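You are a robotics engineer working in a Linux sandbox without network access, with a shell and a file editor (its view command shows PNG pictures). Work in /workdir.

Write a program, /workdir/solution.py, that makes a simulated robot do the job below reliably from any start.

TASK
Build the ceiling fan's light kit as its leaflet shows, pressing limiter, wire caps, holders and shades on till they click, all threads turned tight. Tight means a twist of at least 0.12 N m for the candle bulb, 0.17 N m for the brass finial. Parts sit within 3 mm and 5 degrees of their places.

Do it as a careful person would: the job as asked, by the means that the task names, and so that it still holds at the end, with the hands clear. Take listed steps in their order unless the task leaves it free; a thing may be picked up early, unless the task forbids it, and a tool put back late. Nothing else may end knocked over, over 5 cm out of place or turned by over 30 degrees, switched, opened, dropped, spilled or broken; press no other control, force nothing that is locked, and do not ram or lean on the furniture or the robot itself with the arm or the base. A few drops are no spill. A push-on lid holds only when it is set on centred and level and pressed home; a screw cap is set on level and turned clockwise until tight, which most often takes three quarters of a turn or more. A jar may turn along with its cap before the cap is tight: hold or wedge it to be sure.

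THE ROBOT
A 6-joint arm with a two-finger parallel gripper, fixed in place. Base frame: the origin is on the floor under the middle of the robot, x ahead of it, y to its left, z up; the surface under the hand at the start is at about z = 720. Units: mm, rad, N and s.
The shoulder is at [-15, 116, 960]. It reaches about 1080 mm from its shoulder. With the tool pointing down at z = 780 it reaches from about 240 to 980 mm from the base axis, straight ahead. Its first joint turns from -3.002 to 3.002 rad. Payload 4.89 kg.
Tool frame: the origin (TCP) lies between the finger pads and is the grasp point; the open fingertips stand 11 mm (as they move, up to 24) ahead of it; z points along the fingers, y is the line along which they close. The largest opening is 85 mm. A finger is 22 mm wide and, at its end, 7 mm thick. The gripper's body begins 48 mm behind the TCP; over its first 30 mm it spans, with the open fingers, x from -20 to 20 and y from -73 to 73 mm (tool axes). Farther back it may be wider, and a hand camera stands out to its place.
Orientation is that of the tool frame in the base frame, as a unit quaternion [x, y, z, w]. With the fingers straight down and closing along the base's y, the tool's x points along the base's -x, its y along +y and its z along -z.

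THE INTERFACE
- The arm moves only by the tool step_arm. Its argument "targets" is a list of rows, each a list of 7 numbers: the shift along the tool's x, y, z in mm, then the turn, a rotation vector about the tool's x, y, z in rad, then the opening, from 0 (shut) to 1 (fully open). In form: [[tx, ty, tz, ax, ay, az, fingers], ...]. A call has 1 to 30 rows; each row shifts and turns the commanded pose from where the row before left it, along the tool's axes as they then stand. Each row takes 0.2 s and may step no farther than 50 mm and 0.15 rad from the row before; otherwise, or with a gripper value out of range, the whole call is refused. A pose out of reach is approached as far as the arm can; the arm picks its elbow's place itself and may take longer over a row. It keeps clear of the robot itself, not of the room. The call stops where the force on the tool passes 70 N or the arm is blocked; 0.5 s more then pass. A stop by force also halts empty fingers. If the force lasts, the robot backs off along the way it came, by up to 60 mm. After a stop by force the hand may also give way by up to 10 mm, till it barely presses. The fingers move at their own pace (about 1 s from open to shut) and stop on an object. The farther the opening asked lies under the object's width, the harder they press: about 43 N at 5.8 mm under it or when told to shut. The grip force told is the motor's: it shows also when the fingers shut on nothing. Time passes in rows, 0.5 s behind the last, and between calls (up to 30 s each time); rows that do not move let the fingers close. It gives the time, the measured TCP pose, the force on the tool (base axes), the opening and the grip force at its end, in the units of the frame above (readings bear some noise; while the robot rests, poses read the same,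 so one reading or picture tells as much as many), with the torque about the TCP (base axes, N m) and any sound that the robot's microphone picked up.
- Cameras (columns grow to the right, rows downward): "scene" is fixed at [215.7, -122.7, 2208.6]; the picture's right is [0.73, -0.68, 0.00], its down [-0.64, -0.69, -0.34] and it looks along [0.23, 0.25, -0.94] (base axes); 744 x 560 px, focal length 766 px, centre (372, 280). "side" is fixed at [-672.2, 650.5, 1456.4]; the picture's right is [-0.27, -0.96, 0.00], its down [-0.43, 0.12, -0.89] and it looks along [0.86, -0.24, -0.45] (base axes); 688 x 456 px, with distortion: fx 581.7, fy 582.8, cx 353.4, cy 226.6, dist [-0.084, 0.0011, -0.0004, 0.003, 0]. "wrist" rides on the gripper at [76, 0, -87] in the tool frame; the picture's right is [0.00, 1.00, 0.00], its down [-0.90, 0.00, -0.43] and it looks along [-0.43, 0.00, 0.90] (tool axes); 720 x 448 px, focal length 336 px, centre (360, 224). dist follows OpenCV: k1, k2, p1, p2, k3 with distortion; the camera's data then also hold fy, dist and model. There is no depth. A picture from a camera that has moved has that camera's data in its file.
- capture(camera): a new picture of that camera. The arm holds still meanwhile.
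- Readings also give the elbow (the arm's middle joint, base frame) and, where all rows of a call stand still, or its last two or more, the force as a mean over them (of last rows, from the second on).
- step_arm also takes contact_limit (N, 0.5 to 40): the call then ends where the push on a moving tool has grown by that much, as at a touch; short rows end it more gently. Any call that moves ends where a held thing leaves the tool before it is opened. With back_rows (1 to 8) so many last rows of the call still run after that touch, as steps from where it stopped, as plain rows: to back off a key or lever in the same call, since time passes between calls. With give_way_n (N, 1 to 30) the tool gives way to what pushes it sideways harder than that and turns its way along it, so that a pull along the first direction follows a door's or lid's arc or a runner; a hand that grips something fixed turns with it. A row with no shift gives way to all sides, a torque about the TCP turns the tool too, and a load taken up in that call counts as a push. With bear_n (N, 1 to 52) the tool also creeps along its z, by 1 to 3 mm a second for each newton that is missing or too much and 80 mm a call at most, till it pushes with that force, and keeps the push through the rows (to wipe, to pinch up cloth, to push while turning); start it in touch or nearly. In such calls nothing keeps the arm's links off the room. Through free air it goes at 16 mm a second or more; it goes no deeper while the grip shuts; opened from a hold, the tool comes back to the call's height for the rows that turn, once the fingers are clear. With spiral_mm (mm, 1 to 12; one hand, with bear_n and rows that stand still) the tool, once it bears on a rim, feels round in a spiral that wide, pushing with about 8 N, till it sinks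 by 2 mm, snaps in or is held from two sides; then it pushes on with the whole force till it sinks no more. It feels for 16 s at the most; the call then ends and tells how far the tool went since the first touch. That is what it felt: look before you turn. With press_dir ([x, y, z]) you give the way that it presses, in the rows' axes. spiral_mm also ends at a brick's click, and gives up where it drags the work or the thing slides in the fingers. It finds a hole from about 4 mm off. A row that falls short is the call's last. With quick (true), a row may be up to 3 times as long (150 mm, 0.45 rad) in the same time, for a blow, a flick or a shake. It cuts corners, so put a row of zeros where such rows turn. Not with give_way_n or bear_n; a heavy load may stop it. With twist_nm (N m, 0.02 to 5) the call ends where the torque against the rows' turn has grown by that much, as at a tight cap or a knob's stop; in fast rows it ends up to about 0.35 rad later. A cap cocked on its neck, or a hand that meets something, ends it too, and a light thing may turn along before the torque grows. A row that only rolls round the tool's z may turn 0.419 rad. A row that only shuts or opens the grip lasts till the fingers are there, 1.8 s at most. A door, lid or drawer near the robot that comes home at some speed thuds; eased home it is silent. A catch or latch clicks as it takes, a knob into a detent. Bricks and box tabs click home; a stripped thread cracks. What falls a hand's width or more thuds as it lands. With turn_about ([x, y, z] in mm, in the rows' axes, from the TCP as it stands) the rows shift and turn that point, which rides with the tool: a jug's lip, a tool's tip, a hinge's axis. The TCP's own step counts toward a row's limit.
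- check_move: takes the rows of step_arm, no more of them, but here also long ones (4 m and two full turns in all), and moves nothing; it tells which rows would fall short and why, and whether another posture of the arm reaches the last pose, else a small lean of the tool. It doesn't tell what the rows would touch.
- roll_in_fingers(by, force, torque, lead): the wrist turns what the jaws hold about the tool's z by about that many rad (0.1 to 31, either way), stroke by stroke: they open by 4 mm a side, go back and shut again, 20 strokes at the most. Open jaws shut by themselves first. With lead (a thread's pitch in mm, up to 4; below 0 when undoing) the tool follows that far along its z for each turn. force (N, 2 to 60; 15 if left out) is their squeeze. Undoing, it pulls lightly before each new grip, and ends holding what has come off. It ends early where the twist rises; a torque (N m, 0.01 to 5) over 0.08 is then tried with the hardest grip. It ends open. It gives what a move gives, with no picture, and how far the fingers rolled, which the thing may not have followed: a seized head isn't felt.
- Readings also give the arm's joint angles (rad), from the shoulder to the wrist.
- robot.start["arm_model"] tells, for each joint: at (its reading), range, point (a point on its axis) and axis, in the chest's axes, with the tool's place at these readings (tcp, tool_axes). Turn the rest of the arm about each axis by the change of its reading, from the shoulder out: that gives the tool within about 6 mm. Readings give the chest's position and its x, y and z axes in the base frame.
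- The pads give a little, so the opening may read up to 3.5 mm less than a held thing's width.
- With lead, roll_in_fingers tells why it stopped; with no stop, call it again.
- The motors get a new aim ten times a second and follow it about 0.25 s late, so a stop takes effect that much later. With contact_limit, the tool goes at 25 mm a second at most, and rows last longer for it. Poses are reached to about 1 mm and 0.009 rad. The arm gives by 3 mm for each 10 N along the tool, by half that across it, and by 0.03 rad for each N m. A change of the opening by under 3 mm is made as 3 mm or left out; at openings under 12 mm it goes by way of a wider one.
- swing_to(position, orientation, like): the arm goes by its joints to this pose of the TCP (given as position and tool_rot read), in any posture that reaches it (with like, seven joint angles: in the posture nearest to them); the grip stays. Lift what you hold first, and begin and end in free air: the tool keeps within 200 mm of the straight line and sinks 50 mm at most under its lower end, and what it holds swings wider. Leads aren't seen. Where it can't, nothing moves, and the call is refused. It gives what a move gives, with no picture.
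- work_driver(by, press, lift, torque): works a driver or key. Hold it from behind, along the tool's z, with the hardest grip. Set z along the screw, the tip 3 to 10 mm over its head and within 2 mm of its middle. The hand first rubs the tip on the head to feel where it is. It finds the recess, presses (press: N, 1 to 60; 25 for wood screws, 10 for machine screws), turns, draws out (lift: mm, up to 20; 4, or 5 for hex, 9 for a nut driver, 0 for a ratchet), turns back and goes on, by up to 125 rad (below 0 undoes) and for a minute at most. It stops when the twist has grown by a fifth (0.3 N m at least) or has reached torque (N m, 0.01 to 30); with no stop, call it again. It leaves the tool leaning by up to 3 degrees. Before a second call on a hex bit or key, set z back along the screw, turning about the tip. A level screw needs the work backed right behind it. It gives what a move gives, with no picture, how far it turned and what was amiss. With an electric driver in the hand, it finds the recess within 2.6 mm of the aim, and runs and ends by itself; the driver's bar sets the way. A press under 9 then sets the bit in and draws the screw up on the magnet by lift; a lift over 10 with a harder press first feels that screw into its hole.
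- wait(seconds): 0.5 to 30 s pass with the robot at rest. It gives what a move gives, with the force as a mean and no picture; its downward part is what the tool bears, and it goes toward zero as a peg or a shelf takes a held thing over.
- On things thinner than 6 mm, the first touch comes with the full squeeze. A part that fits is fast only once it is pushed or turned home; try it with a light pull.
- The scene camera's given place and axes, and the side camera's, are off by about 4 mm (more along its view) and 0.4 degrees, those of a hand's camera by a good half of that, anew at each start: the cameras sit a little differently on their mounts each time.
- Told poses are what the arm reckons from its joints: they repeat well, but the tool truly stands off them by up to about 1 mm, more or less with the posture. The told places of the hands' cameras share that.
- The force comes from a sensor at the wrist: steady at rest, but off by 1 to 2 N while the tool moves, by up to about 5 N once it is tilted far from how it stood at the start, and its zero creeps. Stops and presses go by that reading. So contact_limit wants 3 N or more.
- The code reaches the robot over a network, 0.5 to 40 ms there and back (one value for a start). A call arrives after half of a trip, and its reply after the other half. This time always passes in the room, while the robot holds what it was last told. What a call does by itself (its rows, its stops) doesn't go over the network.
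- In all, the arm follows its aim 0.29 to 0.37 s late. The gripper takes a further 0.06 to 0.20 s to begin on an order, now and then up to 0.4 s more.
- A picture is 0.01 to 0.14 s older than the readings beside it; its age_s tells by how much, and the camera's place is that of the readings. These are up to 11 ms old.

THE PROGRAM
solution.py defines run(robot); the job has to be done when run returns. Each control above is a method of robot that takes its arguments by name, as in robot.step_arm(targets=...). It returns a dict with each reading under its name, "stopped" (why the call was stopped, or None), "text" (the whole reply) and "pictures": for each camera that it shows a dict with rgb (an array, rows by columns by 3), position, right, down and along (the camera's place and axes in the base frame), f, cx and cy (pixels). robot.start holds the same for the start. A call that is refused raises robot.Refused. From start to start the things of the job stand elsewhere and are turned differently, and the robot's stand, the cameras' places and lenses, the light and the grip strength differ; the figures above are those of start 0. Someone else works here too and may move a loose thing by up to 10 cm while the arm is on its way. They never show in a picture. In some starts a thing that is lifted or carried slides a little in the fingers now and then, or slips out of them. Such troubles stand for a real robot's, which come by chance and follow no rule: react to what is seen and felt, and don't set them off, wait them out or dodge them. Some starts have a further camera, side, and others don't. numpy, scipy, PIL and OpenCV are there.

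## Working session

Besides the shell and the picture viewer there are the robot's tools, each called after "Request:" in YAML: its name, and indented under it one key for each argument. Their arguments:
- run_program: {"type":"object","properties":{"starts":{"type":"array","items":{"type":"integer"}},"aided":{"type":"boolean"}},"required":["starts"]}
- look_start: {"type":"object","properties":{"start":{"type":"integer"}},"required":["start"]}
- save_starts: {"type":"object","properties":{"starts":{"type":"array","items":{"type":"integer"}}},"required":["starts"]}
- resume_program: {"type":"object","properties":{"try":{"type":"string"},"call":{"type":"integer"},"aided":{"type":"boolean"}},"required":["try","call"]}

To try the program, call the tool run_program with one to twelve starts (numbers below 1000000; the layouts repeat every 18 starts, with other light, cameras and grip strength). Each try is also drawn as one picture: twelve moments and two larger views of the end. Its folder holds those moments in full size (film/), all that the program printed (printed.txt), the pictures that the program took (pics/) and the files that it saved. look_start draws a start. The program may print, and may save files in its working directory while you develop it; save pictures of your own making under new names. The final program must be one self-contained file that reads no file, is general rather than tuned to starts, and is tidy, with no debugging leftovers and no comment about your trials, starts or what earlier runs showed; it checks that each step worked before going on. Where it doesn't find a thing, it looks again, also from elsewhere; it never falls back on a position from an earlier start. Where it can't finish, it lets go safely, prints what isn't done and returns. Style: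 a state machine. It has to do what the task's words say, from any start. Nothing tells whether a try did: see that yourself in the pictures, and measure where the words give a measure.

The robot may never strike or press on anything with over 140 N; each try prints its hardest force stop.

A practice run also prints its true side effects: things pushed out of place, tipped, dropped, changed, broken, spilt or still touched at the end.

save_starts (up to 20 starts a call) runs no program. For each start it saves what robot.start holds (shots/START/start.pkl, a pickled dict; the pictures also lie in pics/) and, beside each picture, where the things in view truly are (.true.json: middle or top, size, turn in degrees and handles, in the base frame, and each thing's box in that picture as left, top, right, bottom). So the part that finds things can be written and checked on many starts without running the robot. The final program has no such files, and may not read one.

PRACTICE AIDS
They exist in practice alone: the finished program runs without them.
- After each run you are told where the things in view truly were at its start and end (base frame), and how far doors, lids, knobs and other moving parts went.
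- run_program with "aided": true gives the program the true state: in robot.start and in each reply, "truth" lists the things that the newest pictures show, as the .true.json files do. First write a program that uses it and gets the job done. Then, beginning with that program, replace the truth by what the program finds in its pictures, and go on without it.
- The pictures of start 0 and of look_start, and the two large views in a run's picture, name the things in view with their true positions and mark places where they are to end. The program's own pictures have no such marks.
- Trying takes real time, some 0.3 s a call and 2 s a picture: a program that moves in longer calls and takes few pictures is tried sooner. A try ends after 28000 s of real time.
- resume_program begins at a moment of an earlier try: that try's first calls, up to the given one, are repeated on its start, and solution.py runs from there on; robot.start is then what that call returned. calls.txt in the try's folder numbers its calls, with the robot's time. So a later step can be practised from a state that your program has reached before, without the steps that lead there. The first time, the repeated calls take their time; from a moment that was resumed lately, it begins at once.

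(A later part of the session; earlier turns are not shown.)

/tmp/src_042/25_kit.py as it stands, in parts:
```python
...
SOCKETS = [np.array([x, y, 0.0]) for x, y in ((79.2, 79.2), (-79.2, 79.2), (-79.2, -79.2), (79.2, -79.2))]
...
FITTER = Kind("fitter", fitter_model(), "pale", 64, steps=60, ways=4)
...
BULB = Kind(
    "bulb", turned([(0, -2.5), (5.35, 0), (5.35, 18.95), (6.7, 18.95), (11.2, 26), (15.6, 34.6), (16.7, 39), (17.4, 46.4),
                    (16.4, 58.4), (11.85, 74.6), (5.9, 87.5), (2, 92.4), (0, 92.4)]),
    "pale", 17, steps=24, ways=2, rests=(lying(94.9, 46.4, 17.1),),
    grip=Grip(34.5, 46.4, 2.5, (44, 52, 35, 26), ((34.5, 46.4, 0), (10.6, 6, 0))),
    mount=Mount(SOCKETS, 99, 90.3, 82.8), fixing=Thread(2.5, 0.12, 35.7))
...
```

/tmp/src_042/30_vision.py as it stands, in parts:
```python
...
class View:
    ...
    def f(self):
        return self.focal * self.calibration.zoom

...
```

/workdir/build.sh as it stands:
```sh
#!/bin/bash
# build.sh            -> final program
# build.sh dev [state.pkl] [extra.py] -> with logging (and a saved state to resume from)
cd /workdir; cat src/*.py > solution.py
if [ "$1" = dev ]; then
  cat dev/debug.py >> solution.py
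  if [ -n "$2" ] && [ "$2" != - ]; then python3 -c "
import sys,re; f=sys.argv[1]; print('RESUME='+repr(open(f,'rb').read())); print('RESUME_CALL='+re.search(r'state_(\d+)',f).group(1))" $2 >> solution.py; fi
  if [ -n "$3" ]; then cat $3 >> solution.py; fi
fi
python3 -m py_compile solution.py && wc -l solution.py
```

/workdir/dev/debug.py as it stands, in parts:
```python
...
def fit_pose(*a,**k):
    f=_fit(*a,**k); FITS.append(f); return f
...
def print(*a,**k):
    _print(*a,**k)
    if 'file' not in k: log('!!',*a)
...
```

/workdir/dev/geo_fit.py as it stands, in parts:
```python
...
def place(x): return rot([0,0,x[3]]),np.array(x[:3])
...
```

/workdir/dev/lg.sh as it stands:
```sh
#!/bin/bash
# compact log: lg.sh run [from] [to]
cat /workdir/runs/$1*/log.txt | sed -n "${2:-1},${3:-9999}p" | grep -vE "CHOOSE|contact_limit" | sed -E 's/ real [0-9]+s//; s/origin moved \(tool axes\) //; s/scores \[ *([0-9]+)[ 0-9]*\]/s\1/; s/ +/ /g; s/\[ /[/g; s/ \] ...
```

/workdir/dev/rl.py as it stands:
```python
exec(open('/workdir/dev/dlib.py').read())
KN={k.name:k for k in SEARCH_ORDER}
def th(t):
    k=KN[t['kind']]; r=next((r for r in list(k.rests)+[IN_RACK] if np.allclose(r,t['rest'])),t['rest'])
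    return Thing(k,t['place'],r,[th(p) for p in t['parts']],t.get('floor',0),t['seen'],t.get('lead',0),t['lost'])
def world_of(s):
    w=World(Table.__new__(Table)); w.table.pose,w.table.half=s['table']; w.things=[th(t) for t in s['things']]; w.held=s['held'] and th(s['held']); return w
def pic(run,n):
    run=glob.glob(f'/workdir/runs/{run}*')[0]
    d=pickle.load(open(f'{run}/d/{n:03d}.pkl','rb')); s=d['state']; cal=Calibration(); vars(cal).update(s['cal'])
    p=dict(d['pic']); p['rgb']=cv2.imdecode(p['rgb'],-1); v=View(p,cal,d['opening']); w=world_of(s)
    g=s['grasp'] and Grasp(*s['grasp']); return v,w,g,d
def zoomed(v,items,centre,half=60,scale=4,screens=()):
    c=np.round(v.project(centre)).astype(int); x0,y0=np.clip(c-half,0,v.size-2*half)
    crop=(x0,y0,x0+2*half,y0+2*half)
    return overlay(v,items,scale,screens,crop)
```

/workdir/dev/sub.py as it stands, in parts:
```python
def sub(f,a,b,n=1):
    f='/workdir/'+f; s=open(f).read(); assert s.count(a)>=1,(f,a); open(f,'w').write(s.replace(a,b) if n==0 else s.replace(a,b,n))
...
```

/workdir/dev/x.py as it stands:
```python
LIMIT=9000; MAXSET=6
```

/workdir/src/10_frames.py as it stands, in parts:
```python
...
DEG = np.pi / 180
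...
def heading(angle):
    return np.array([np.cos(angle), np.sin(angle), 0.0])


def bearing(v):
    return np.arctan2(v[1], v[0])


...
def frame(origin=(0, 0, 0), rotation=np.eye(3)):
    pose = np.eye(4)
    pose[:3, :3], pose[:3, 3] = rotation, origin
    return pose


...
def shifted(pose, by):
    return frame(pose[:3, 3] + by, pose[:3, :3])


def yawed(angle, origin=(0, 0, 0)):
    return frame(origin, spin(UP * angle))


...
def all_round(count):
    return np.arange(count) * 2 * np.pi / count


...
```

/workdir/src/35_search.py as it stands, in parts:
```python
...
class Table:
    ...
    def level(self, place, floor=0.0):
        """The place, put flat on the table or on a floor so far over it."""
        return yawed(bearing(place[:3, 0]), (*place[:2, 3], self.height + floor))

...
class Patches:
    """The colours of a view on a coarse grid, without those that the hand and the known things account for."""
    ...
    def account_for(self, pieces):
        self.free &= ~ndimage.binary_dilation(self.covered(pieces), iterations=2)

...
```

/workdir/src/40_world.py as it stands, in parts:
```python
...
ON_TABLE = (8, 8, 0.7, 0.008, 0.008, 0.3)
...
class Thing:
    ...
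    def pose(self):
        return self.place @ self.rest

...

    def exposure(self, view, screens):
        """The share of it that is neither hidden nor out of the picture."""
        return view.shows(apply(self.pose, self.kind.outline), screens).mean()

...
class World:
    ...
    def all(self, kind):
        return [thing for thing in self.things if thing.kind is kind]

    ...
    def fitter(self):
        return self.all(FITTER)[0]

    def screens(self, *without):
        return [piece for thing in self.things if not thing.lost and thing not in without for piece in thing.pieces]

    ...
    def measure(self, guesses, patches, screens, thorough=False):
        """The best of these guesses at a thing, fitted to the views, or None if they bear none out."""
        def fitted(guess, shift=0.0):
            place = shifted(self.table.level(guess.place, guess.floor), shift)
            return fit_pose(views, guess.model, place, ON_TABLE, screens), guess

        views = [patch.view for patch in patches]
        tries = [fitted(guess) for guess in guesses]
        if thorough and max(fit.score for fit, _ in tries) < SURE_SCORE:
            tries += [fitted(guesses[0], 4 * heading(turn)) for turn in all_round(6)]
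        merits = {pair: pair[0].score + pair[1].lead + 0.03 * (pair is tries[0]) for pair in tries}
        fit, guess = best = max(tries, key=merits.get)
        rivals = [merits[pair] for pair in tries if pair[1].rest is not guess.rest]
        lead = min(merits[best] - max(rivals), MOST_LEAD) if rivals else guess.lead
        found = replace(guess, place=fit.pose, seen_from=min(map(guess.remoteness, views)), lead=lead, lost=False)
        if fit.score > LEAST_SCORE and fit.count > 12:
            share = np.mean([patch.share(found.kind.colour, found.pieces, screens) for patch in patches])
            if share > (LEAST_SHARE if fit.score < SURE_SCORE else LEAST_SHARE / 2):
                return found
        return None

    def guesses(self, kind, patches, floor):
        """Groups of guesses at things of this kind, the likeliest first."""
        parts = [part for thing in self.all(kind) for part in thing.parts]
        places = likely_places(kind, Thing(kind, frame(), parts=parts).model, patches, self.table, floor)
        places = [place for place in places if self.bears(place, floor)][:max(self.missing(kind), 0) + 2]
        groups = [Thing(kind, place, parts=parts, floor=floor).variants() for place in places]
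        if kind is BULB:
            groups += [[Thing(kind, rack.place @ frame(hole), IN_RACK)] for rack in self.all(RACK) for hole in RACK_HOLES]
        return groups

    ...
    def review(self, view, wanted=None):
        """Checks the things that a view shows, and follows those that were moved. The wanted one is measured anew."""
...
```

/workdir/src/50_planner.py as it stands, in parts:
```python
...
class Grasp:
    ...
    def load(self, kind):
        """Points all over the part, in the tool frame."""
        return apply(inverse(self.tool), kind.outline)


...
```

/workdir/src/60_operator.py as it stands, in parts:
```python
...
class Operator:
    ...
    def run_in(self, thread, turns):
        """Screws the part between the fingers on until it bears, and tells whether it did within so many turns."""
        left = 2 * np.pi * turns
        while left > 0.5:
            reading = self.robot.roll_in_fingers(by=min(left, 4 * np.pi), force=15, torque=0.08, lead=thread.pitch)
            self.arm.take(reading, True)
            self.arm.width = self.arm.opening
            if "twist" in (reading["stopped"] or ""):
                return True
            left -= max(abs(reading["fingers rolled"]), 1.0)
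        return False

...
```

```bash
cd /workdir; cat src/30_vision.py; cat dev/debug.py
```

```text
# ---------------------------------------------------------------------------------------------- vision

def camera_pose(picture):
    return frame(picture["position"], axes(picture["along"], np.array(picture["right"], float)))


class Calibration:
    """How the wrist camera sits on the tool: as the robot tells it, and the correction found in the pictures."""

    def __init__(self):
        self.told_mounts = []
        self.correction = np.eye(4)
        self.zoom = 1.0
        self.table_tint = np.zeros(2, np.float32)

    def note(self, tool, picture):
        self.told_mounts.append(inverse(tool) @ camera_pose(picture))

    @property
    def told_mount(self):
        mean = np.mean(self.told_mounts, 0)
        return frame(mean[:3, 3], axes(mean[:3, 2], mean[:3, 0]))

    @property
    def mount(self):
        return self.told_mount @ self.correction


class View:
    """A picture with the place it was taken from, and the pieces of the hand that are in its way."""

    SLOPE_UNIT = np.float32(1 / 8000)

    def __init__(self, picture, calibration=None, opening=None):
        self.rgb = np.ascontiguousarray(picture["rgb"])
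        self.focal, self.centre = picture["f"], np.array([picture["cx"], picture["cy"]]) - 0.5
        if np.any(picture.get("dist", 0)):
            lens = np.array([[self.focal, 0, self.centre[0]], [0, picture["fy"], self.centre[1]], [0, 0, 1]])
            plain = np.array([[self.focal, 0, self.centre[0]], [0, self.focal, self.centre[1]], [0, 0, 1]])
            self.rgb = cv2.undistort(self.rgb, lens, np.array(picture["dist"], float), None, plain)
        self.size = np.array(self.rgb.shape[1::-1])
        self.told, self.calibration = camera_pose(picture), calibration or Calibration()
        self.hand = [] if opening is None else placed(finger_model(opening), self.tool)
        smooth = self.smooth()
        level = (cv2.blur(smooth.mean(2), (5, 5))[..., None] + 25) * self.SLOPE_UNIT
        self.slopes = [np.round(cv2.Scharr(smooth, -1, dx, 1 - dx, scale=1 / 32) / level).astype(np.int16) for dx in (1, 0)]

    def smooth(self, blur=0.7):
        return cv2.GaussianBlur(self.rgb.astype(np.float32), (0, 0), blur)

    @property
    def pose(self):
        return self.told @ self.calibration.correction

    @property
    def eye(self):
        return self.pose[:3, 3]

    @property
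    def f(self):
        return self.focal * self.calibration.zoom

    @property
    def tool(self):
        return self.told @ inverse(self.calibration.told_mount)

    def project(self, points):
        local = apply(inverse(self.pose), points)
        return self.centre + self.f * local[..., :2] / np.maximum(local[..., 2:], 1)

    def rays(self, pixels):
        flat = (np.asarray(pixels, float) - self.centre) / self.f
        return np.concatenate([flat, np.ones_like(flat[..., :1])], -1) @ self.pose[:3, :3].T

    def on_level(self, pixels, z):
        rays = self.rays(pixels)
        return self.eye + rays * (z - self.eye[2]) / np.minimum(rays[..., 2:], -1e-3)

    def shows(self, points, screens=()):
        """Whether each point lies in the picture and in front of the hand and of these pieces."""
        pixels, rays = self.project(points), points - self.eye
        seen = ((pixels > 3) & (pixels < self.size - 4)).all(1)
        if seen.any():
            shares = first_hits(self.hand + list(screens), self.eye, rays[seen])
            seen[seen] = (1 - shares) * norm(rays[seen]) < 3
        return seen

    def sample(self, image, pixels):
        pixels = np.asarray(pixels, np.float32)
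        return cv2.remap(image, pixels[..., 0], pixels[..., 1], cv2.INTER_LINEAR, borderMode=cv2.BORDER_REPLICATE)


class Trace:
    """The edges of a model that one view shows, as points and tangents in the model's frame."""

    def __init__(self, view, pieces, pose, screens=(), spacing=3.5):
        self.view = view
        points, tangents = [], []
        for piece in pieces:
            if piece.traced:
                eye = apply(inverse(pose @ piece.pose), view.eye)
                on_piece, along = piece.shape.edges(eye, spacing * norm(eye - piece.shape.centre) / view.f)
                points.append(apply(piece.pose, on_piece))
                tangents.append(along @ piece.pose[:3, :3].T)
        points, tangents = np.concatenate(points), np.concatenate(tangents)
        seen = view.shows(apply(pose, points), placed(pieces, pose) + list(screens))
        self.points, self.tangents = points[seen], tangents[seen]

    def __len__(self):
        return len(self.points)

    def drawn(self, pose):
        """The pixels of the points and the normals of the edges there."""
        pixels = self.view.project(apply(pose, self.points))
        along = unit(self.view.project(apply(pose, self.points + 0.1 * self.tangents)) - pixels)
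        return pixels, along[:, ::-1] * (-1, 1)

    def strengths(self, pixels, normals):
        """How clearly the picture has an edge with this normal, for some pixels to each point."""
        dx, dy = (self.view.sample(slope, pixels) * View.SLOPE_UNIT for slope in self.view.slopes)
        nx, ny = normals[:, None, None, 0], normals[:, None, None, 1]
        return norm(dx * nx + dy * ny) - 1.2 * norm(dy * nx - dx * ny)

    def match(self, pose, reach):
        """For each point: the offset along its normal to the likeliest edge, and the trust in that edge (0 to 1)."""
        pixels, normals = self.drawn(pose)
        steps = np.arange(-reach - 0.5, reach + 0.6, 0.5)
        across = pixels[:, None] + steps[:, None] * normals[:, None]
        aside = normals[:, None, ::-1] * (1, -1)
        profile = sum(self.strengths(across + k * aside, normals) for k in (-1, 0, 1)) / 3
        before, here, after = profile[:, :-2], profile[:, 1:-1], profile[:, 2:]
        trust = np.where((here >= before) & (here > after) & (here > 0), here ** 2 / (here ** 2 + 0.025 ** 2), 0)
        offsets = steps[1:-1] + 0.25 * (before - after) / np.minimum(before - 2 * here + after, -1e-6)
        best = np.arange(len(pixels)), (trust / (1 + (offsets / (0.6 * reach)) ** 2)).argmax(1)
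        return np.clip(offsets[best], -reach, reach), trust[best]

    def gradients(self, pose):
        """The points in the base frame, and how their offsets along the normals change as they move."""
        points, camera = apply(pose, self.points), self.view.pose
        local, normals = apply(inverse(camera), points), self.drawn(pose)[1]
        slope = np.column_stack([normals, -(normals * local[:, :2]).sum(1) / local[:, 2]]) * self.view.f / local[:, 2:]
        return points, slope @ camera[:3, :3].T

    def support(self, pose):
        """How many of the points lie on an edge of the picture."""
        offsets, trust = self.match(pose, 2.0)
        return (trust * np.exp(-(offsets / 0.9) ** 2)).sum()


def robust_weights(offsets, trust, reach):
    return trust / (1 + (offsets / (0.25 * reach)) ** 2)


@dataclass(eq=False)
class Fit:
    """A measured pose, the share of its edge points that the pictures bear out, and how many points there were."""
    pose: np.ndarray
    score: float
    count: int


def score_of(fit):
    return fit.score


def fit_pose(views, pieces, pose, spread, screens=(), reaches=(6, 4, 2.5, 1.5), along=np.eye(3)):
    """Moves a model onto the edges in the views. The spread says how far the given pose may be off, in shifts
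    and turns along the given axes."""
    basis = np.kron(np.eye(2), along)
    stiffness, guess, traces = basis @ np.diag(1 / np.square(spread)) @ basis.T, pose, []
    for stage, reach in enumerate(reaches):
        if stage in (0, len(reaches) - 2):
            traces = [trace for trace in (Trace(view, pieces, pose, screens) for view in views) if len(trace) > 3]
        if not traces:
            return Fit(pose, 0.0, 0)
        offsets, trust = np.concatenate([trace.match(pose, reach) for trace in traces], 1)
        points, slopes = np.concatenate([trace.gradients(pose) for trace in traces], 1)
        rows = np.hstack([slopes, np.cross(points - pose[:3, 3], slopes)])
        pull, change = stiffness @ difference(pose, guess), np.zeros(6)
        for repeat in range(4):
            weights = robust_weights(offsets - rows @ change, trust, reach * (2 if repeat == 0 else 1))
            change = np.linalg.solve(rows.T * weights @ rows + stiffness, rows.T * weights @ offsets + pull)
        pose = nudged(pose, change)
    count = sum(map(len, traces))
    return Fit(pose, sum(trace.support(pose) for trace in traces) / count, count)


def calibrate(views, pieces, pose):
    """Finds the pose of a model together with the correction of the camera, from views all round it."""
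    calibration = views[0].calibration
    stiffness = np.diag(1 / np.square([20, 20, 20, 0.003, 0.003, 0.2] + [5, 5, 8, 0.01, 0.01, 0.01] + [0.004]))
    for reach in (9, 7, 5, 4, 3, 2, 2, 1.5, 1.5):
        rows, matches = [], []
        for trace in filter(len, (Trace(view, pieces, pose) for view in views)):
            points, slopes = trace.gradients(pose)
            camera, (pixels, normals) = trace.view.pose, trace.drawn(pose)
            rows.append(np.column_stack([
                slopes, np.cross(points - pose[:3, 3], slopes),
                -slopes @ camera[:3, :3], -np.cross(points - camera[:3, 3], slopes) @ camera[:3, :3],
                (normals * (pixels - trace.view.centre)).sum(1)]))
            matches.append(trace.match(pose, reach))
        rows, (offsets, trust) = np.concatenate(rows), np.concatenate(matches, 1)
        level = np.concatenate([np.zeros(3), np.cross(pose[:3, 2], UP)])
        pull = stiffness @ np.concatenate([level, difference(calibration.correction, np.eye(4)), [1 - calibration.zoom]])
        change = np.zeros(13)
        for repeat in range(4):
            weights = 0.1 * robust_weights(offsets - rows @ change, trust, reach * (2 if repeat == 0 else 1))
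            change = np.linalg.solve(rows.T * weights @ rows + stiffness, rows.T * weights @ offsets + pull)
        pose = nudged(pose, change[:6])
        calibration.correction = calibration.correction @ frame(change[6:9], spin(change[9:12]))
        calibration.zoom *= 1 + change[12]
    return pose


# ======== dev only
import pickle,time as _time,os
np.set_printoptions(precision=1,suppress=True,linewidth=200)
LOG=open('log.txt','w'); _T0=_time.time(); CUR={'n':0,'job':None,'calls':0}
def log(*a):
    j=CUR['job']; print(f"[{j.arm.reading.get('time',0):.0f}s c{CUR['calls']} p{CUR['n']}]" if j else '',*a,file=LOG,flush=True)
def d6(c): return np.array2string(np.r_[c[:3],c[3:]/DEG])
def snapshot(j):
    th=lambda t:dict(kind=t.kind.name,place=t.place,rest=t.rest,parts=[th(p) for p in t.parts],seen=t.seen_from,lost=t.lost,lead=t.lead,floor=t.floor)
    w=j.world
    return dict(table=(w.table.pose,w.table.half),things=[th(t) for t in w.things],held=w.held and th(w.held),grasp=j.grasp and (j.grasp.tool,j.grasp.width),cal=dict(vars(j.calibration),told_mounts=[j.calibration.told_mount]),
                seats=[(s.kind.name,s.place,s.part is not None,s.done,s.fixed) for s in j.seats],aim=j.arm.aim,width=j.arm.width,taken=getattr(j,'taken',None) and j.taken.tool)
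def restore(j,d):
    KN={k.name:k for k in SEARCH_ORDER}
    def th(t):
        k=KN[t['kind']]; r=next((r for r in list(k.rests)+[IN_RACK] if np.allclose(r,t['rest'])),t['rest'])
        return Thing(k,t['place'],r,[th(p) for p in t['parts']],t.get('floor',0),t['seen'],t.get('lead',0),t['lost'])
    w=j.world; w.table.pose,w.table.half=d['table']; w.things=[th(t) for t in d['things']]; vars(j.calibration).update(d['cal']); w.held=d['held'] and th(d['held']); j.grasp=j.taken=d['grasp'] and Grasp(*d['grasp'])
    j.seats=[Seat(KN[n],p,fixed=x[0] if x else f,done=f) for n,p,h,f,*x in d['seats']]
    for s,(n,p,h,f,*x) in zip(j.seats,d['seats']):
        if h: s.part=next(q for q in w.fitter.parts if q.kind is s.kind and norm(q.place[:2,3]-p[:2])<1)
class Spy:
    def __init__(s,r): s.r=r; s.start=r.start; s.Refused=r.Refused
    def __getattr__(s,name):
        def call(**k):
            r=getattr(s.r,name)(**k); CUR['calls']+=1
            if name!='capture': CUR['move']=CUR['calls']; CUR.setdefault('tw',[]).append(r['wrist_torque'][2])
            if name!='capture' and (r.get('stopped') or 'heard' in r['text'] or name=='roll_in_fingers' or 'bear_n' in k):
                extra=[l for l in r['text'].split('\n') if not l.startswith(('time','position','tool_rot','force','wrist_torque','opening','grip_force','joint angles','elbow','chest','joints allow','truth','mean force'))]
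                log('  ',name,{a:b for a,b in k.items() if a not in('targets','press_dir')},r['position'],'F',r['force'],'o',r['opening'],' | '.join(extra).replace("the commanded pose now lies on the row's line, as far along as the tool got",'')[:260])
            if name=='capture': CUR['pic']=r['pictures']['wrist']; CUR['truth']=r.get('truth')
            return r
        return call
def wrap(cls,name,after=None,before=None):
    f=getattr(cls,name)
    def g(self,*a,**k):
        b=before(self,*a,**k) if before else None
        r=f(self,*a,**k)
        if after: after(self,r,b,*a,**k)
        return r
    g.__name__=name; setattr(cls,name,g)
LIMIT,MAXSET=9999,99
class DevStop(BaseException): pass
def _state(name):
    def before(j):
        log(name.upper(),j.seat.kind.name,f'real {_time.time()-_T0:.0f}s')
        if _time.time()-_T0>LIMIT or j.seat.setbacks>MAXSET: log('DEV STOP'); raise DevStop
        if name=='choose': pickle.dump(snapshot(j),open(f"state_{CUR['move']}.pkl",'wb'))
    wrap(Job,name,before=before)
for _n in 'survey search choose fetch carry park insert snap level screw check recover give_up inspect'.split(): _state(_n)
wrap(Job,'choose',after=lambda j,r,b:r.__name__=='fetch' and log('   plan',j.part.kind.name,j.part.middle,j.goal,'w',round(j.grasp.width),'lean',round(angle_between((j.part.pose@j.grasp.tool)[:3,2],-UP)/DEG)))
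def _pic(j,view,b):
    os.makedirs('d',exist_ok=True); CUR['n']+=1; p=dict(CUR['pic']); p['rgb']=cv2.imencode('.png',p['rgb'])[1]
    pickle.dump(dict(pic=p,tool=j.arm.pose,opening=j.arm.opening,truth=CUR['truth'],state=snapshot(j),before=b),open(f"d/{CUR['n']:03d}.pkl",'wb'))
wrap(Operator,'picture',after=_pic,before=lambda j:j.grasp and j.grasp.tool)
_fit=fit_pose; FITS=[]
def fit_pose(*a,**k):
    f=_fit(*a,**k); FITS.append(f); return f
TN={'finial':'brass finial','fitter':'fan light fitter','cover':'hub cover','holder':'shade holder','bulb':'candle bulb','shade':'glass shade','wire cap':'wire cap'}
def vs_truth(kind,pose,R=np.eye(3)):
    m=apply(pose,kind.middle); c=[t for t in CUR.get('truth') or [] if t['name']==TN.get(kind.name)]
    if not c: return ''
    t=min(c,key=lambda t:norm(t['centre']-m)); return f"truth-est {(t['centre']-m)@R} tilt {t['tilt']}/{angle_between(pose[:3,2],UP)/DEG:.0f}"
def _mg(j,r,old,view):
    t=view.tool; a,b=inverse(old),inverse(j.grasp.tool)
    log('   in hand: origin moved (tool axes)',d6(difference(a,b)),'still %.2f slid %.2f'%(FITS[0].score,max(f.score for f in FITS[1:])),FITS[0].count,'SLID' if j.taken is j.grasp else '',vs_truth(j.world.held.kind,t@b,t[:3,:3]))
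wrap(Operator,'measure_grasp',before=lambda j,v:(FITS.clear(),j.grasp.tool)[1],after=_mg)
def _rv(w,r,old,view,wanted=None):
    if wanted in old: log('   saw',wanted.kind.name,'LOST' if wanted.lost else d6(difference(old[wanted][0],wanted.place)),getattr(wanted,'_s',''),vs_truth(wanted.kind,wanted.pose))
    for t in w.things:
        if t not in old: log('   NEW',t.kind.name,t.middle)
        elif t is not wanted and (t.lost!=old[t][2] or norm(t.middle-old[t][1])>6): log('   other',t.kind.name,'LOST' if t.lost else 'moved',old[t][1],t.middle,getattr(t,'_s',''))
wrap(World,'review',before=lambda w,v,wanted=None:{t:(t.place,t.middle,t.lost) for t in w.things},after=_rv)
def _ms(w,r,b,guesses,*a,**k):
    f=max(FITS,key=lambda f:f.score); guesses[0]._s=f'score {f.score:.2f} n{f.count}'
wrap(World,'measure',before=lambda *a,**k:FITS.clear(),after=_ms)
wrap(Operator,'feel',after=lambda j,r,b,*a,**k:log('   feel short',round(r,1),'F',j.arm.reading['force']))
wrap(Operator,'ease_off',before=lambda j:j.arm.reading['force'][2]>8 and CUR.get('lv') and log('   pushed',j.arm.pose[:3,3],j.arm.reading['force']))
wrap(Job,'level',before=lambda j:CUR.update(lv=1),after=lambda j,r,b:CUR.update(lv=0))
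_ti=Operator.tighten
def _tighten(j,thread):
    CUR['tw']=[]; r=_ti(j,thread); log('   twists',CUR['tw'],r); return r
Operator.tighten=_tighten
_leave=Operator.leave
def _lv(j,step):
    if j.world.held and j.world.held is not CUR.get('ref') and BIAS:
        CUR['ref']=j.world.held; g=j.grasp; j.arm.follow([],rest=1); v=j.picture(); j.grasp=g; v.hand=v.hand[:11]; t=v.tool; k=j.world.held.kind
        f=_fit([v],placed(k.pieces,inverse(g.tool)),t,(3,1,3,.02,.06,.05),placed(finger_model(j.arm.opening-2.5),t),along=t[:3,:3]); m=apply(inverse(g.tool),k.middle)
        log('   BIAS at grip: middle',apply(inverse(t)@f.pose,m)-m,'turn',difference(np.eye(4),inverse(t)@f.pose)[3:]/DEG,'expected middle',m,'opening',j.arm.opening,round(f.score,2))
    if not j.world.held: CUR['ref']=None
    _leave(j,step)
Operator.leave=_lv; BIAS=False
_rt=Operator.run_through
def _run_through(j,poses,rest=1):
    try: _rt(j,poses,rest)
    except Setback:
        log('   residual',d6(difference(j.arm.pose,poses[-1])),'goal',poses[-1][:3,3],np.round(solve_arm([poses[-1]])[0][0],2).tolist(),j.arm.reading['text'].replace('\n',' | ')[:900]); raise
Operator.run_through=_run_through
_fp=Job.find_part
wrap(Operator,'look_at_fitter',after=lambda j,r,b:CUR.update(nf=len(FITS)))
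def _find(j):
    s=j.seat
    try: return _fp(j)
    finally:
        n=max(len(FITS)-CUR.get('nf',0),1); f=max(FITS[-n:],key=lambda f:f.score); p=inverse(j.world.fitter.place)@f.pose
        log('   part off home',p[:3,3]-s.place-UP*s.kind.mount.home,'tilt',round(angle_between(p[:3,2],UP)/DEG,1),n,round(float(f.score),2),f.count,vs_truth(s.kind,f.pose))
Job.find_part=_find
_print=print
def print(*a,**k):
    _print(*a,**k)
    if 'file' not in k: log('!!',*a)
RESUME=None
def run(robot):
    start=robot.start
    if RESUME and start['time']>1:
        d=pickle.loads(RESUME); j=Job.__new__(Job); j.robot=Spy(robot); j.arm=Arm(j.robot); j.calibration=Calibration(); j.world=World(Table.__new__(Table)); j.grasp=j.dropped=None
        j.seat=Seat(FITTER,np.zeros(3)); j.part=j.goal=j.seat_pose=None; j.clicks=j.jams=0; restore(j,d); j.arm.aim=d['aim']; j.survey=j.choose; CUR['calls']=CUR['move']=RESUME_CALL
    else: j=Job(Spy(robot))
    CUR['job']=j
    try: j.run()
    except DevStop: _print('dev stop')
    log('END real',round(_time.time()-_T0))
```

```bash
cd /workdir; cat src/35_search.py | sed -n 60,135p; cat dev/dlib.py | head -30; cat > dev/t40.py <<'E'
exec(open('/workdir/dev/rl.py').read())
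import time
for run,n in (('045_start20',97),('045_start25',94)):
    v,w,g,d=pic(run,n); f=w.fitter; print('before',f.place[:3,3],bearing(f.place[:3,0])/DEG,f.lost,[(p.kind.name,p.place[:2,3].round()) for p in f.parts if p.kind is BULB])
    p=Patches(v,w.table); p.free=p.steep.copy(); p.account_for(w.screens())
    for group in w.guesses(FITTER,[p],0):
        for t in group:
            t0=time.time(); fit=fit_pose([v],t.model,w.table.level(t.place,0),ON_TABLE,w.screens())
            print('  ',fit.pose[:3,3].round(1),round(bearing(fit.pose[:3,0])/DEG,1),round(fit.score,3),fit.count,round(time.time()-t0,2))
E
python3 dev/t40.py
```

```text
    def __init__(self, view, table):
        self.view = view
        pixels = np.stack(np.meshgrid(*(np.arange(0, size, self.CELL) for size in view.size)), -1)
        self.rays = view.rays(pixels).astype(np.float32)
        tints = chroma(view.smooth()[::self.CELL, ::self.CELL]) - view.calibration.table_tint
        self.colours = np.uint8(norm(tints[..., None, :] - np.float32([tint[1:] for tint in TINTS])).argmin(-1))
        self.open = ~ndimage.binary_dilation(self.covered(view.hand), iterations=2)
        self.open &= (table.inset(view.on_level(pixels, table.height + 10)) > 0) \
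            | (table.inset(view.on_level(pixels, table.height + 100)) > 50)
        self.steep = self.open & (unit(self.rays)[..., 2] < -np.sin(28 * DEG))
        self.free = self.steep.copy()

    def coloured(self, name):
        return self.colours == [tint[0] for tint in TINTS].index(name)

    def covered(self, pieces):
        cover = np.zeros(self.colours.shape, bool)
        for piece in pieces:
            cells = self.view.project(corners(piece))[:, ::-1] / self.CELL
            low, high = np.clip([cells.min(0), cells.max(0) + 1], 0, cover.shape).astype(int)
            window = slice(low[0], high[0]), slice(low[1], high[1])
            hits = first_hits([piece], self.view.eye, self.rays[window].reshape(-1, 3))
            cover[window] |= np.isfinite(hits).reshape(high - low)
        return cover

    def account_for(self, pieces):
        self.free &= ~ndimage.binary_dilation(self.covered(pieces), iterations=2)

    def share(self, colour, pieces, screens):
        """How much of what should show of these pieces has this colour."""
        cells = self.covered(pieces) & self.open
        if cells.any():
            rays = self.rays[cells]
            cells[cells] = first_hits(pieces, self.view.eye, rays) < first_hits(screens, self.view.eye, rays)
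        return (self.coloured(colour) & cells).sum() / max(cells.sum(), 1)

    def strange(self, colour):
        """Whether a patch of this colour is left that nothing accounts for."""
        return ndimage.binary_erosion(self.coloured(colour) & self.free, np.ones((3, 3))).sum() > 4

    def votes(self, colour, points):
        """Whether each point is seen in this colour, and whether the table is seen through it."""
        cells = (self.view.project(points) / self.CELL).astype(np.float32)
        images = self.coloured(colour) & self.free, self.coloured("table") & self.free
        return [cv2.remap(image.astype(np.float32), cells, None, cv2.INTER_LINEAR) for image in images]


def template(pieces, level, cell):
    """Weighs the outline from above, of all that is over this level, against a band round it."""
    reach = int(norm(skin(pieces, 40)[:, :2]).max() / cell) + 6
    x, y = np.meshgrid(*[np.arange(-3 * reach, 3 * reach + 1) * cell / 3] * 2)
    rays = np.column_stack([x.ravel(), y.ravel(), np.full(x.size, -5000.0)])
    inside = ndimage.binary_fill_holes((first_hits(pieces, UP * (level + 5000), rays) < 1).reshape(x.shape))[::3, ::3]
    band = ndimage.binary_dilation(inside, iterations=4) & ~inside
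    return (inside / inside.sum() - 0.5 * band / band.sum()).astype(np.float32)


def likely_places(kind, pieces, patches, table, floor):
    """Poses on this floor at which the colours in the views suggest a thing of this kind, the likeliest first."""
    cell = 6.0 if kind is LEAFLET else 3.0
    grid = table.grid(cell, floor + kind.level)
    seen, through = np.sum([patch.votes(kind.colour, grid) for patch in patches], 0)
    evidence = (seen - 2 * through) / (seen + 2 * through + 0.05)
    if ndimage.uniform_filter(evidence, 3).max() < 0.4:
        return []
    shape = template(placed(pieces, kind.rests[0]), kind.level, cell)
    angles, middle = np.arange(kind.steps) * 360 / kind.steps, (len(shape) // 2,) * 2
    shapes = [cv2.warpAffine(shape, cv2.getRotationMatrix2D(middle, -angle, 1), shape.shape) for angle in angles]
    scores = np.array([cv2.filter2D(evidence, -1, shape, borderType=cv2.BORDER_CONSTANT) for shape in shapes])
    best, turns = scores.max(0), angles[scores.argmax(0)] * DEG
    peaks = map(tuple, np.argwhere((best == ndimage.maximum_filter(best, 7)) & (best > 0.55)))
    return [frame(grid[peak] - UP * kind.level, table.pose[:3, :3] @ spin(UP * turns[peak]))
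            for peak in sorted(peaks, key=lambda peak: -best[peak])]
import pickle,glob,sys,time,os
for f in sorted(glob.glob('/workdir/src/[1-9]*.py')): exec(compile(open(f).read(),f,'exec'))
def load(s,run='023'):
    d=pickle.load(open(f'/workdir/runs/{run}_start{s}/survey.pkl','rb')); cal=Calibration()
    for p in d['pics']: cal.told_mounts.append(inverse(p['tool'])@camera_pose(p))
    V=[View(p,cal,p['opening']) for p in d['pics']]
    for v,p in zip(V,d['pics']): v.tag=p['tag']
    T={(t['name'],tuple(t['centre'])):t for p in d['pics'] for t in p['truth']}
    return d,V,list(T.values())
def overlay(view,items,scale=2,screens=(),crop=None):
    im=cv2.resize(view.rgb[...,::-1],None,fx=scale,fy=scale,interpolation=cv2.INTER_CUBIC)
    for pieces,pose in items:
        t=Trace(view,pieces,pose,screens)
        if not len(t): continue
        px,n=t.drawn(pose); o,w=t.match(pose,2.0); g=w*np.exp(-(o/0.9)**2)
        for q,a in zip(px,g): cv2.circle(im,tuple(np.round((q+0.5)*scale*4-2).astype(int)),4,(0,255,0) if a>0.4 else (0,0,255),-1,cv2.LINE_AA,2)
    if crop is not None: im=im[crop[1]*scale:crop[3]*scale,crop[0]*scale:crop[2]*scale]
    return im
def tile(ims,cols,name='/workdir/v/m.png'):
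    h=max(i.shape[0] for i in ims); w=max(i.shape[1] for i in ims); out=np.zeros((h*((len(ims)+cols-1)//cols),w*cols,3),np.uint8)
    for k,i in enumerate(ims): out[k//cols*h:k//cols*h+i.shape[0],k%cols*w:k%cols*w+i.shape[1]]=i
    cv2.imwrite(name,out)

np.set_printoptions(precision=2,suppress=True,linewidth=160)
NAMES={'fan light fitter':FITTER,'hub cover':COVER,'shade holder':HOLDER,'candle bulb':BULB,'glass shade':SHADE,'wire cap':CAP}
def loadcal(s):
    d,V,T=load(s); c=V[0].calibration; c.correction,c.zoom,P=pickle.load(open('/workdir/dev/cals.pkl','rb'))[s]
    table=Table(View(d['scene'])); table.pose[2,3]=P[2,3]
    A=[]
    for v in V[:10]:
before [548.29 155.89 720.28] -43.927115461970054 True [('bulb', array([79., 79.])), ('bulb', array([-79.,  79.])), ('bulb', array([ 79., -79.]))]
   [558.3 157.3 719.7] 40.9 0.389 1006 0.05
   [557.9 156.4 721.2] 130.9 0.422 998 0.05
   [557.7 156.2 720.8] -138.9 0.484 990 0.05
   [558.9 157.1 719.1] -49.1 0.462 1026 0.05
before [505.97 310.3  720.73] -46.48726596728773 True [('bulb', array([79., 79.])), ('bulb', array([-79.,  79.])), ('bulb', array([ 79., -79.]))]
   [512.7 310.5 721.4] 130.1 0.455 998 0.05
   [512.6 310.3 721.3] -139.7 0.52 984 0.05
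   [513.5 310.9 720.5] -49.9 0.484 1021 0.05
   [512.9 310.4 721.2] 40.3 0.469 1015 0.05
```

```bash
cd /workdir; cat > dev/t41.py <<'E'
import pickle,glob,numpy as np
for run,n in (('033_start1',43),('033_start3',62),('033_start4',72),('033_start6',19),('041_start10',74),('042_start14',28),('042_start19',76)):
    seen={}
    for k in range(1,n+3):
        try: d=pickle.load(open(f'/workdir/runs/{run}/d/{k:03d}.pkl','rb'))
        except: continue
        for t in d['truth'] or []:
            key=(t['name'],tuple(np.round(t['centre'])),t.get('turn',t.get('yaw')))
            seen.setdefault(key,[]).append(k)
    name={'033_start1':'hub cover','033_start6':'wattage limiter','041_start10':'glass shade','042_start14':'wire cap'}.get(run,'shade holder')
    print(run,n,[(tuple(int(x) for x in k[1][:2]),k[2],v[0],v[-1]) for k,v in seen.items() if k[0]==name and k[1][2]<775])
print(d['truth'][0])
E
python3 dev/t41.py
```

```text
033_start1 43 [((861, -58), -45.0, 1, 40), ((942, -50), -45.0, 41, 44)]
033_start3 62 [((549, 56), -51.0, 1, 56), ((601, -15), -44.0, 1, 60), ((706, -120), 111.0, 1, 64), ((806, 110), -19.0, 1, 64), ((553, 72), -43.0, 61, 63)]
033_start4 72 [((404, 171), 34.0, 1, 57), ((615, -78), -45.0, 1, 62), ((735, -200), 105.0, 1, 67), ((933, -213), -162.0, 1, 70), ((977, -168), -157.0, 71, 73)]
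033_start6 19 []
041_start10 74 [((242, 492), -133.0, 1, 76), ((576, 391), -142.0, 1, 76), ((439, 221), -50.0, 1, 57), ((318, 359), -21.0, 1, 76), ((504, 280), -52.0, 58, 76)]
042_start14 28 [((626, 35), -44.0, 1, 25), ((585, -16), -101.0, 1, 29), ((721, 8), 143.0, 26, 26), ((721, 8), 141.0, 27, 30)]
042_start19 76 [((619, -102), -61.0, 1, 71), ((943, -165), 133.0, 1, 78), ((727, -202), -20.0, 1, 74), ((986, -260), 129.0, 1, 78), ((765, -248), -20.0, 75, 75), ((777, -262), -18.0, 76, 78)]
{'name': 'fan light fitter', 'centre': [603.0, 127.0, 791.0], 'size': [196.0, 196.0, 142.0], 'yaw': -43.0, 'tilt': 0, 'foot_top_z': [720.0, 862.0]}
```

```bash
cd /workdir; cp -r src /tmp/src_045; cat dev/sub.py; grep -m1 "strokes: 0" runs/045_start20/log.txt | cut -c150-400; python3 - <<'E'
exec(open('/workdir/dev/sub.py').read())
sub('40_world','''    def exposure(self, view, screens):''','''    def nudges(self):
        """The thing knocked a little to any side; the fitter also turned along with a bulb."""
        places = [shifted(self.place, 4 * heading(turn)) for turn in all_round(6)]
        if self.kind is FITTER:
            places += [self.place @ yawed(-turn * DEG, socket) @ frame(-socket) for socket in SOCKETS for turn in (4, 8)]
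        return [replace(self, place=place) for place in places]

    def exposure(self, view, screens):''')
sub('40_world','''        def fitted(guess, shift=0.0):
            place = shifted(self.table.level(guess.place, guess.floor), shift)
            return fit_pose(views, guess.model, place, ON_TABLE, screens), guess
''','''        def fitted(guess):
            return fit_pose(views, guess.model, self.table.level(guess.place, guess.floor), ON_TABLE, screens), guess
''')
sub('40_world','''[fitted(guesses[0], 4 * heading(turn)) for turn in all_round(6)]''','''[fitted(guess) for guess in guesses[0].nudges()]''')
sub('40_world','''        """Groups of guesses at things of this kind, the likeliest first."""''','''        """Groups of guesses at things of this kind, the likeliest first. A shifted fitter stays the same way round."""''')
sub('40_world','''        if kind is BULB:
''','''        if kind is FITTER and self.all(FITTER):
            groups = [[max(group, key=lambda guess: guess.place[:3, 0] @ self.fitter.place[:3, 0])] for group in groups]
        if kind is BULB:
''')
sub('60_operator','''        left = 2 * np.pi * turns
        while left > 0.5:''','''        left, rolled = 2 * np.pi * turns, np.inf
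        while min(left, rolled) > 0.5:''')
sub('60_operator','''            left -= max(abs(reading["fingers rolled"]), 1.0)
''','''            rolled = abs(reading["fingers rolled"])
            left -= rolled
''')
E
grep -n "def yawed" -A3 src/10_frames.py; grep -h "roll_in" runs/04[125]*/log.txt | grep -o "stopped: [a-z ]*" | sort | uniq -c
```

```text
def sub(f,a,b,n=1):
    f='/workdir/'+f; s=open(f).read(); assert s.count(a)>=1,(f,a); open(f,'w').write(s.replace(a,b) if n==0 else s.replace(a,b,n))
def between(f,a,b,new):
    f='/workdir/'+f; s=open(f).read(); i=s.index(a); j=s.index(b,i+1) if b else len(s); open(f,'w').write(s[:i]+new+s[j:])
0.0 fingers rolled: 0.0 | strokes: 0 | stopped: the jaws are shut, and hold nothing
72:def yawed(angle, origin=(0, 0, 0)):
73-    return frame(origin, spin(UP * angle))
74-
75-
    140 stopped: the jaws are shut
     91 stopped: the twist at the wrist rose to the torque asked forTraceback (most recent call last):
  File "<stdin>", line 2, in <module>
  File "<string>", line 2, in sub
FileNotFoundError: [Errno 2] No such file or directory: '/workdir/40_world'
```

```bash
cd /workdir; python3 - <<'E'
exec(open('/workdir/dev/sub.py').read())
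W,O='src/40_world.py','src/60_operator.py'
sub(W,'''    def exposure(self, view, screens):''','''    def nudges(self):
        """The thing knocked a little to any side; the fitter also turned along with a bulb."""
        places = [shifted(self.place, 4 * heading(turn)) for turn in all_round(6)]
        if self.kind is FITTER:
            places += [self.place @ yawed(-turn * DEG, socket) @ frame(-socket) for socket in SOCKETS for turn in (4, 8)]
        return [replace(self, place=place) for place in places]

    def exposure(self, view, screens):''')
sub(W,'''        def fitted(guess, shift=0.0):
            place = shifted(self.table.level(guess.place, guess.floor), shift)
            return fit_pose(views, guess.model, place, ON_TABLE, screens), guess
''','''        def fitted(guess):
            return fit_pose(views, guess.model, self.table.level(guess.place, guess.floor), ON_TABLE, screens), guess
''')
sub(W,'''[fitted(guesses[0], 4 * heading(turn)) for turn in all_round(6)]''','''[fitted(guess) for guess in guesses[0].nudges()]''')
sub(W,'''        """Groups of guesses at things of this kind, the likeliest first."""''','''        """Groups of guesses at things of this kind, the likeliest first. A shifted fitter stays the same way round."""''')
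sub(W,'''        if kind is BULB:
''','''        if kind is FITTER and self.all(FITTER):
            groups = [[max(group, key=lambda guess: guess.place[:3, 0] @ self.fitter.place[:3, 0])] for group in groups]
        if kind is BULB:
''')
sub(O,'''        left = 2 * np.pi * turns
        while left > 0.5:''','''        left, rolled = 2 * np.pi * turns, np.inf
        while min(left, rolled) > 0.5:''')
sub(O,'''            left -= max(abs(reading["fingers rolled"]), 1.0)
''','''            rolled = abs(reading["fingers rolled"])
            left -= rolled
''')
E
cat > dev/t40.py <<'E'
exec(open('/workdir/dev/rl.py').read())
for run,n in (('045_start20',96),('045_start25',93)):
    v,w,g,d=pic(run,n); f=w.fitter; print('before',f.place[:3,3],bearing(f.place[:3,0])/DEG,f.lost)
    t0=time.time(); w.review(v,f); print('after',f.place[:3,3],bearing(f.place[:3,0])/DEG,f.lost,time.time()-t0)
    v,w,g,d=pic(run,n+1); f=w.fitter; w.review(v); print('refound',f.place[:3,3],bearing(f.place[:3,0])/DEG,f.lost)
E
python3 dev/t40.py; for s in 14 16 21 22 24 26; do grep -c "LOST" runs/045_start$s/log.txt; done; W=170 dev/lg.sh 045_start14 | grep -B12 -A8 "not as planned"
```

```text
before [548.29 155.89 720.28] -43.927115461970054 False
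after [557.53 155.81 720.29] -48.33842539984959 False 0.9723019599914551
refound [558.85 157.08 719.1 ] -49.06504974918086 False
before [505.97 310.3  720.73] -46.48726596728773 False
after [512.09 309.85 720.94] -49.49726736260954 False 0.8376858234405518
refound [513.5  310.87 720.5 ] -49.922792353791294 False
0
0
0
1
0
0
c580 p118 twists [-0.01, 0.0, 0.0, 0.13, 0.16, 0.17, 0.19, 0.04] True
c582 p118 CHECK bulb
c584 p119 saw fitter [0.3 0.1 0.2 0.2 -0.6 -0.1] score 0.49 n950 
c584 p119 part off home [0.4 0.1 1.6] tilt 0.5 4 0.8 97 
c584 p119 plan shade [521.2 327.1 769.5] seat w 6 lean 24
c584 p119 FETCH shade
c586 p120 saw shade [0.5 0.2 0.3 0. -0.1 -0.2] score 0.75 n294 
c589 p121 saw shade [0.3 -0.7 -0.4 0.1 0 2.7] score 0.75 n374 
c591 p121 feel short 0.5 F [0.1, 0.6, -0.1]
c593 p121 CARRY shade
c595 p121 in hand: [-0.1 0.2 0.3 0. 0.5 -0.8] still 0.68 slid 0.68 362 
c595 p122 saw fitter [0. -0.2 0.9 -0.1 0.4 -0.2] score 0.59 n469 
c595 p122 !! shade: the way to the seat is not as planned
c595 p122 RECOVER shade
c595 p122 CARRY shade
c597 p122 in hand: [0 0 0 0 0 0] still 0.66 slid 0.66 362 
c597 p123 saw fitter [-1. 0. -0.5 0.1 0.4 0.2] score 0.60 n420 
c599 p123 INSERT shade
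c600 p123 in hand: [0. 0.1 -0.1 0 0. 0.] still 0.65 slid 0.65 362 
c600 p124 saw fitter [0.2 -0.2 0.2 -0.1 0 -0.1] score 0.60 n396 
c604 p124 feel short 8.1 F [-1.6, 0.6, 0.3]
```

```bash
cd /workdir; ./build.sh dev - dev/x.py
```

```text
2256 solution.py
```

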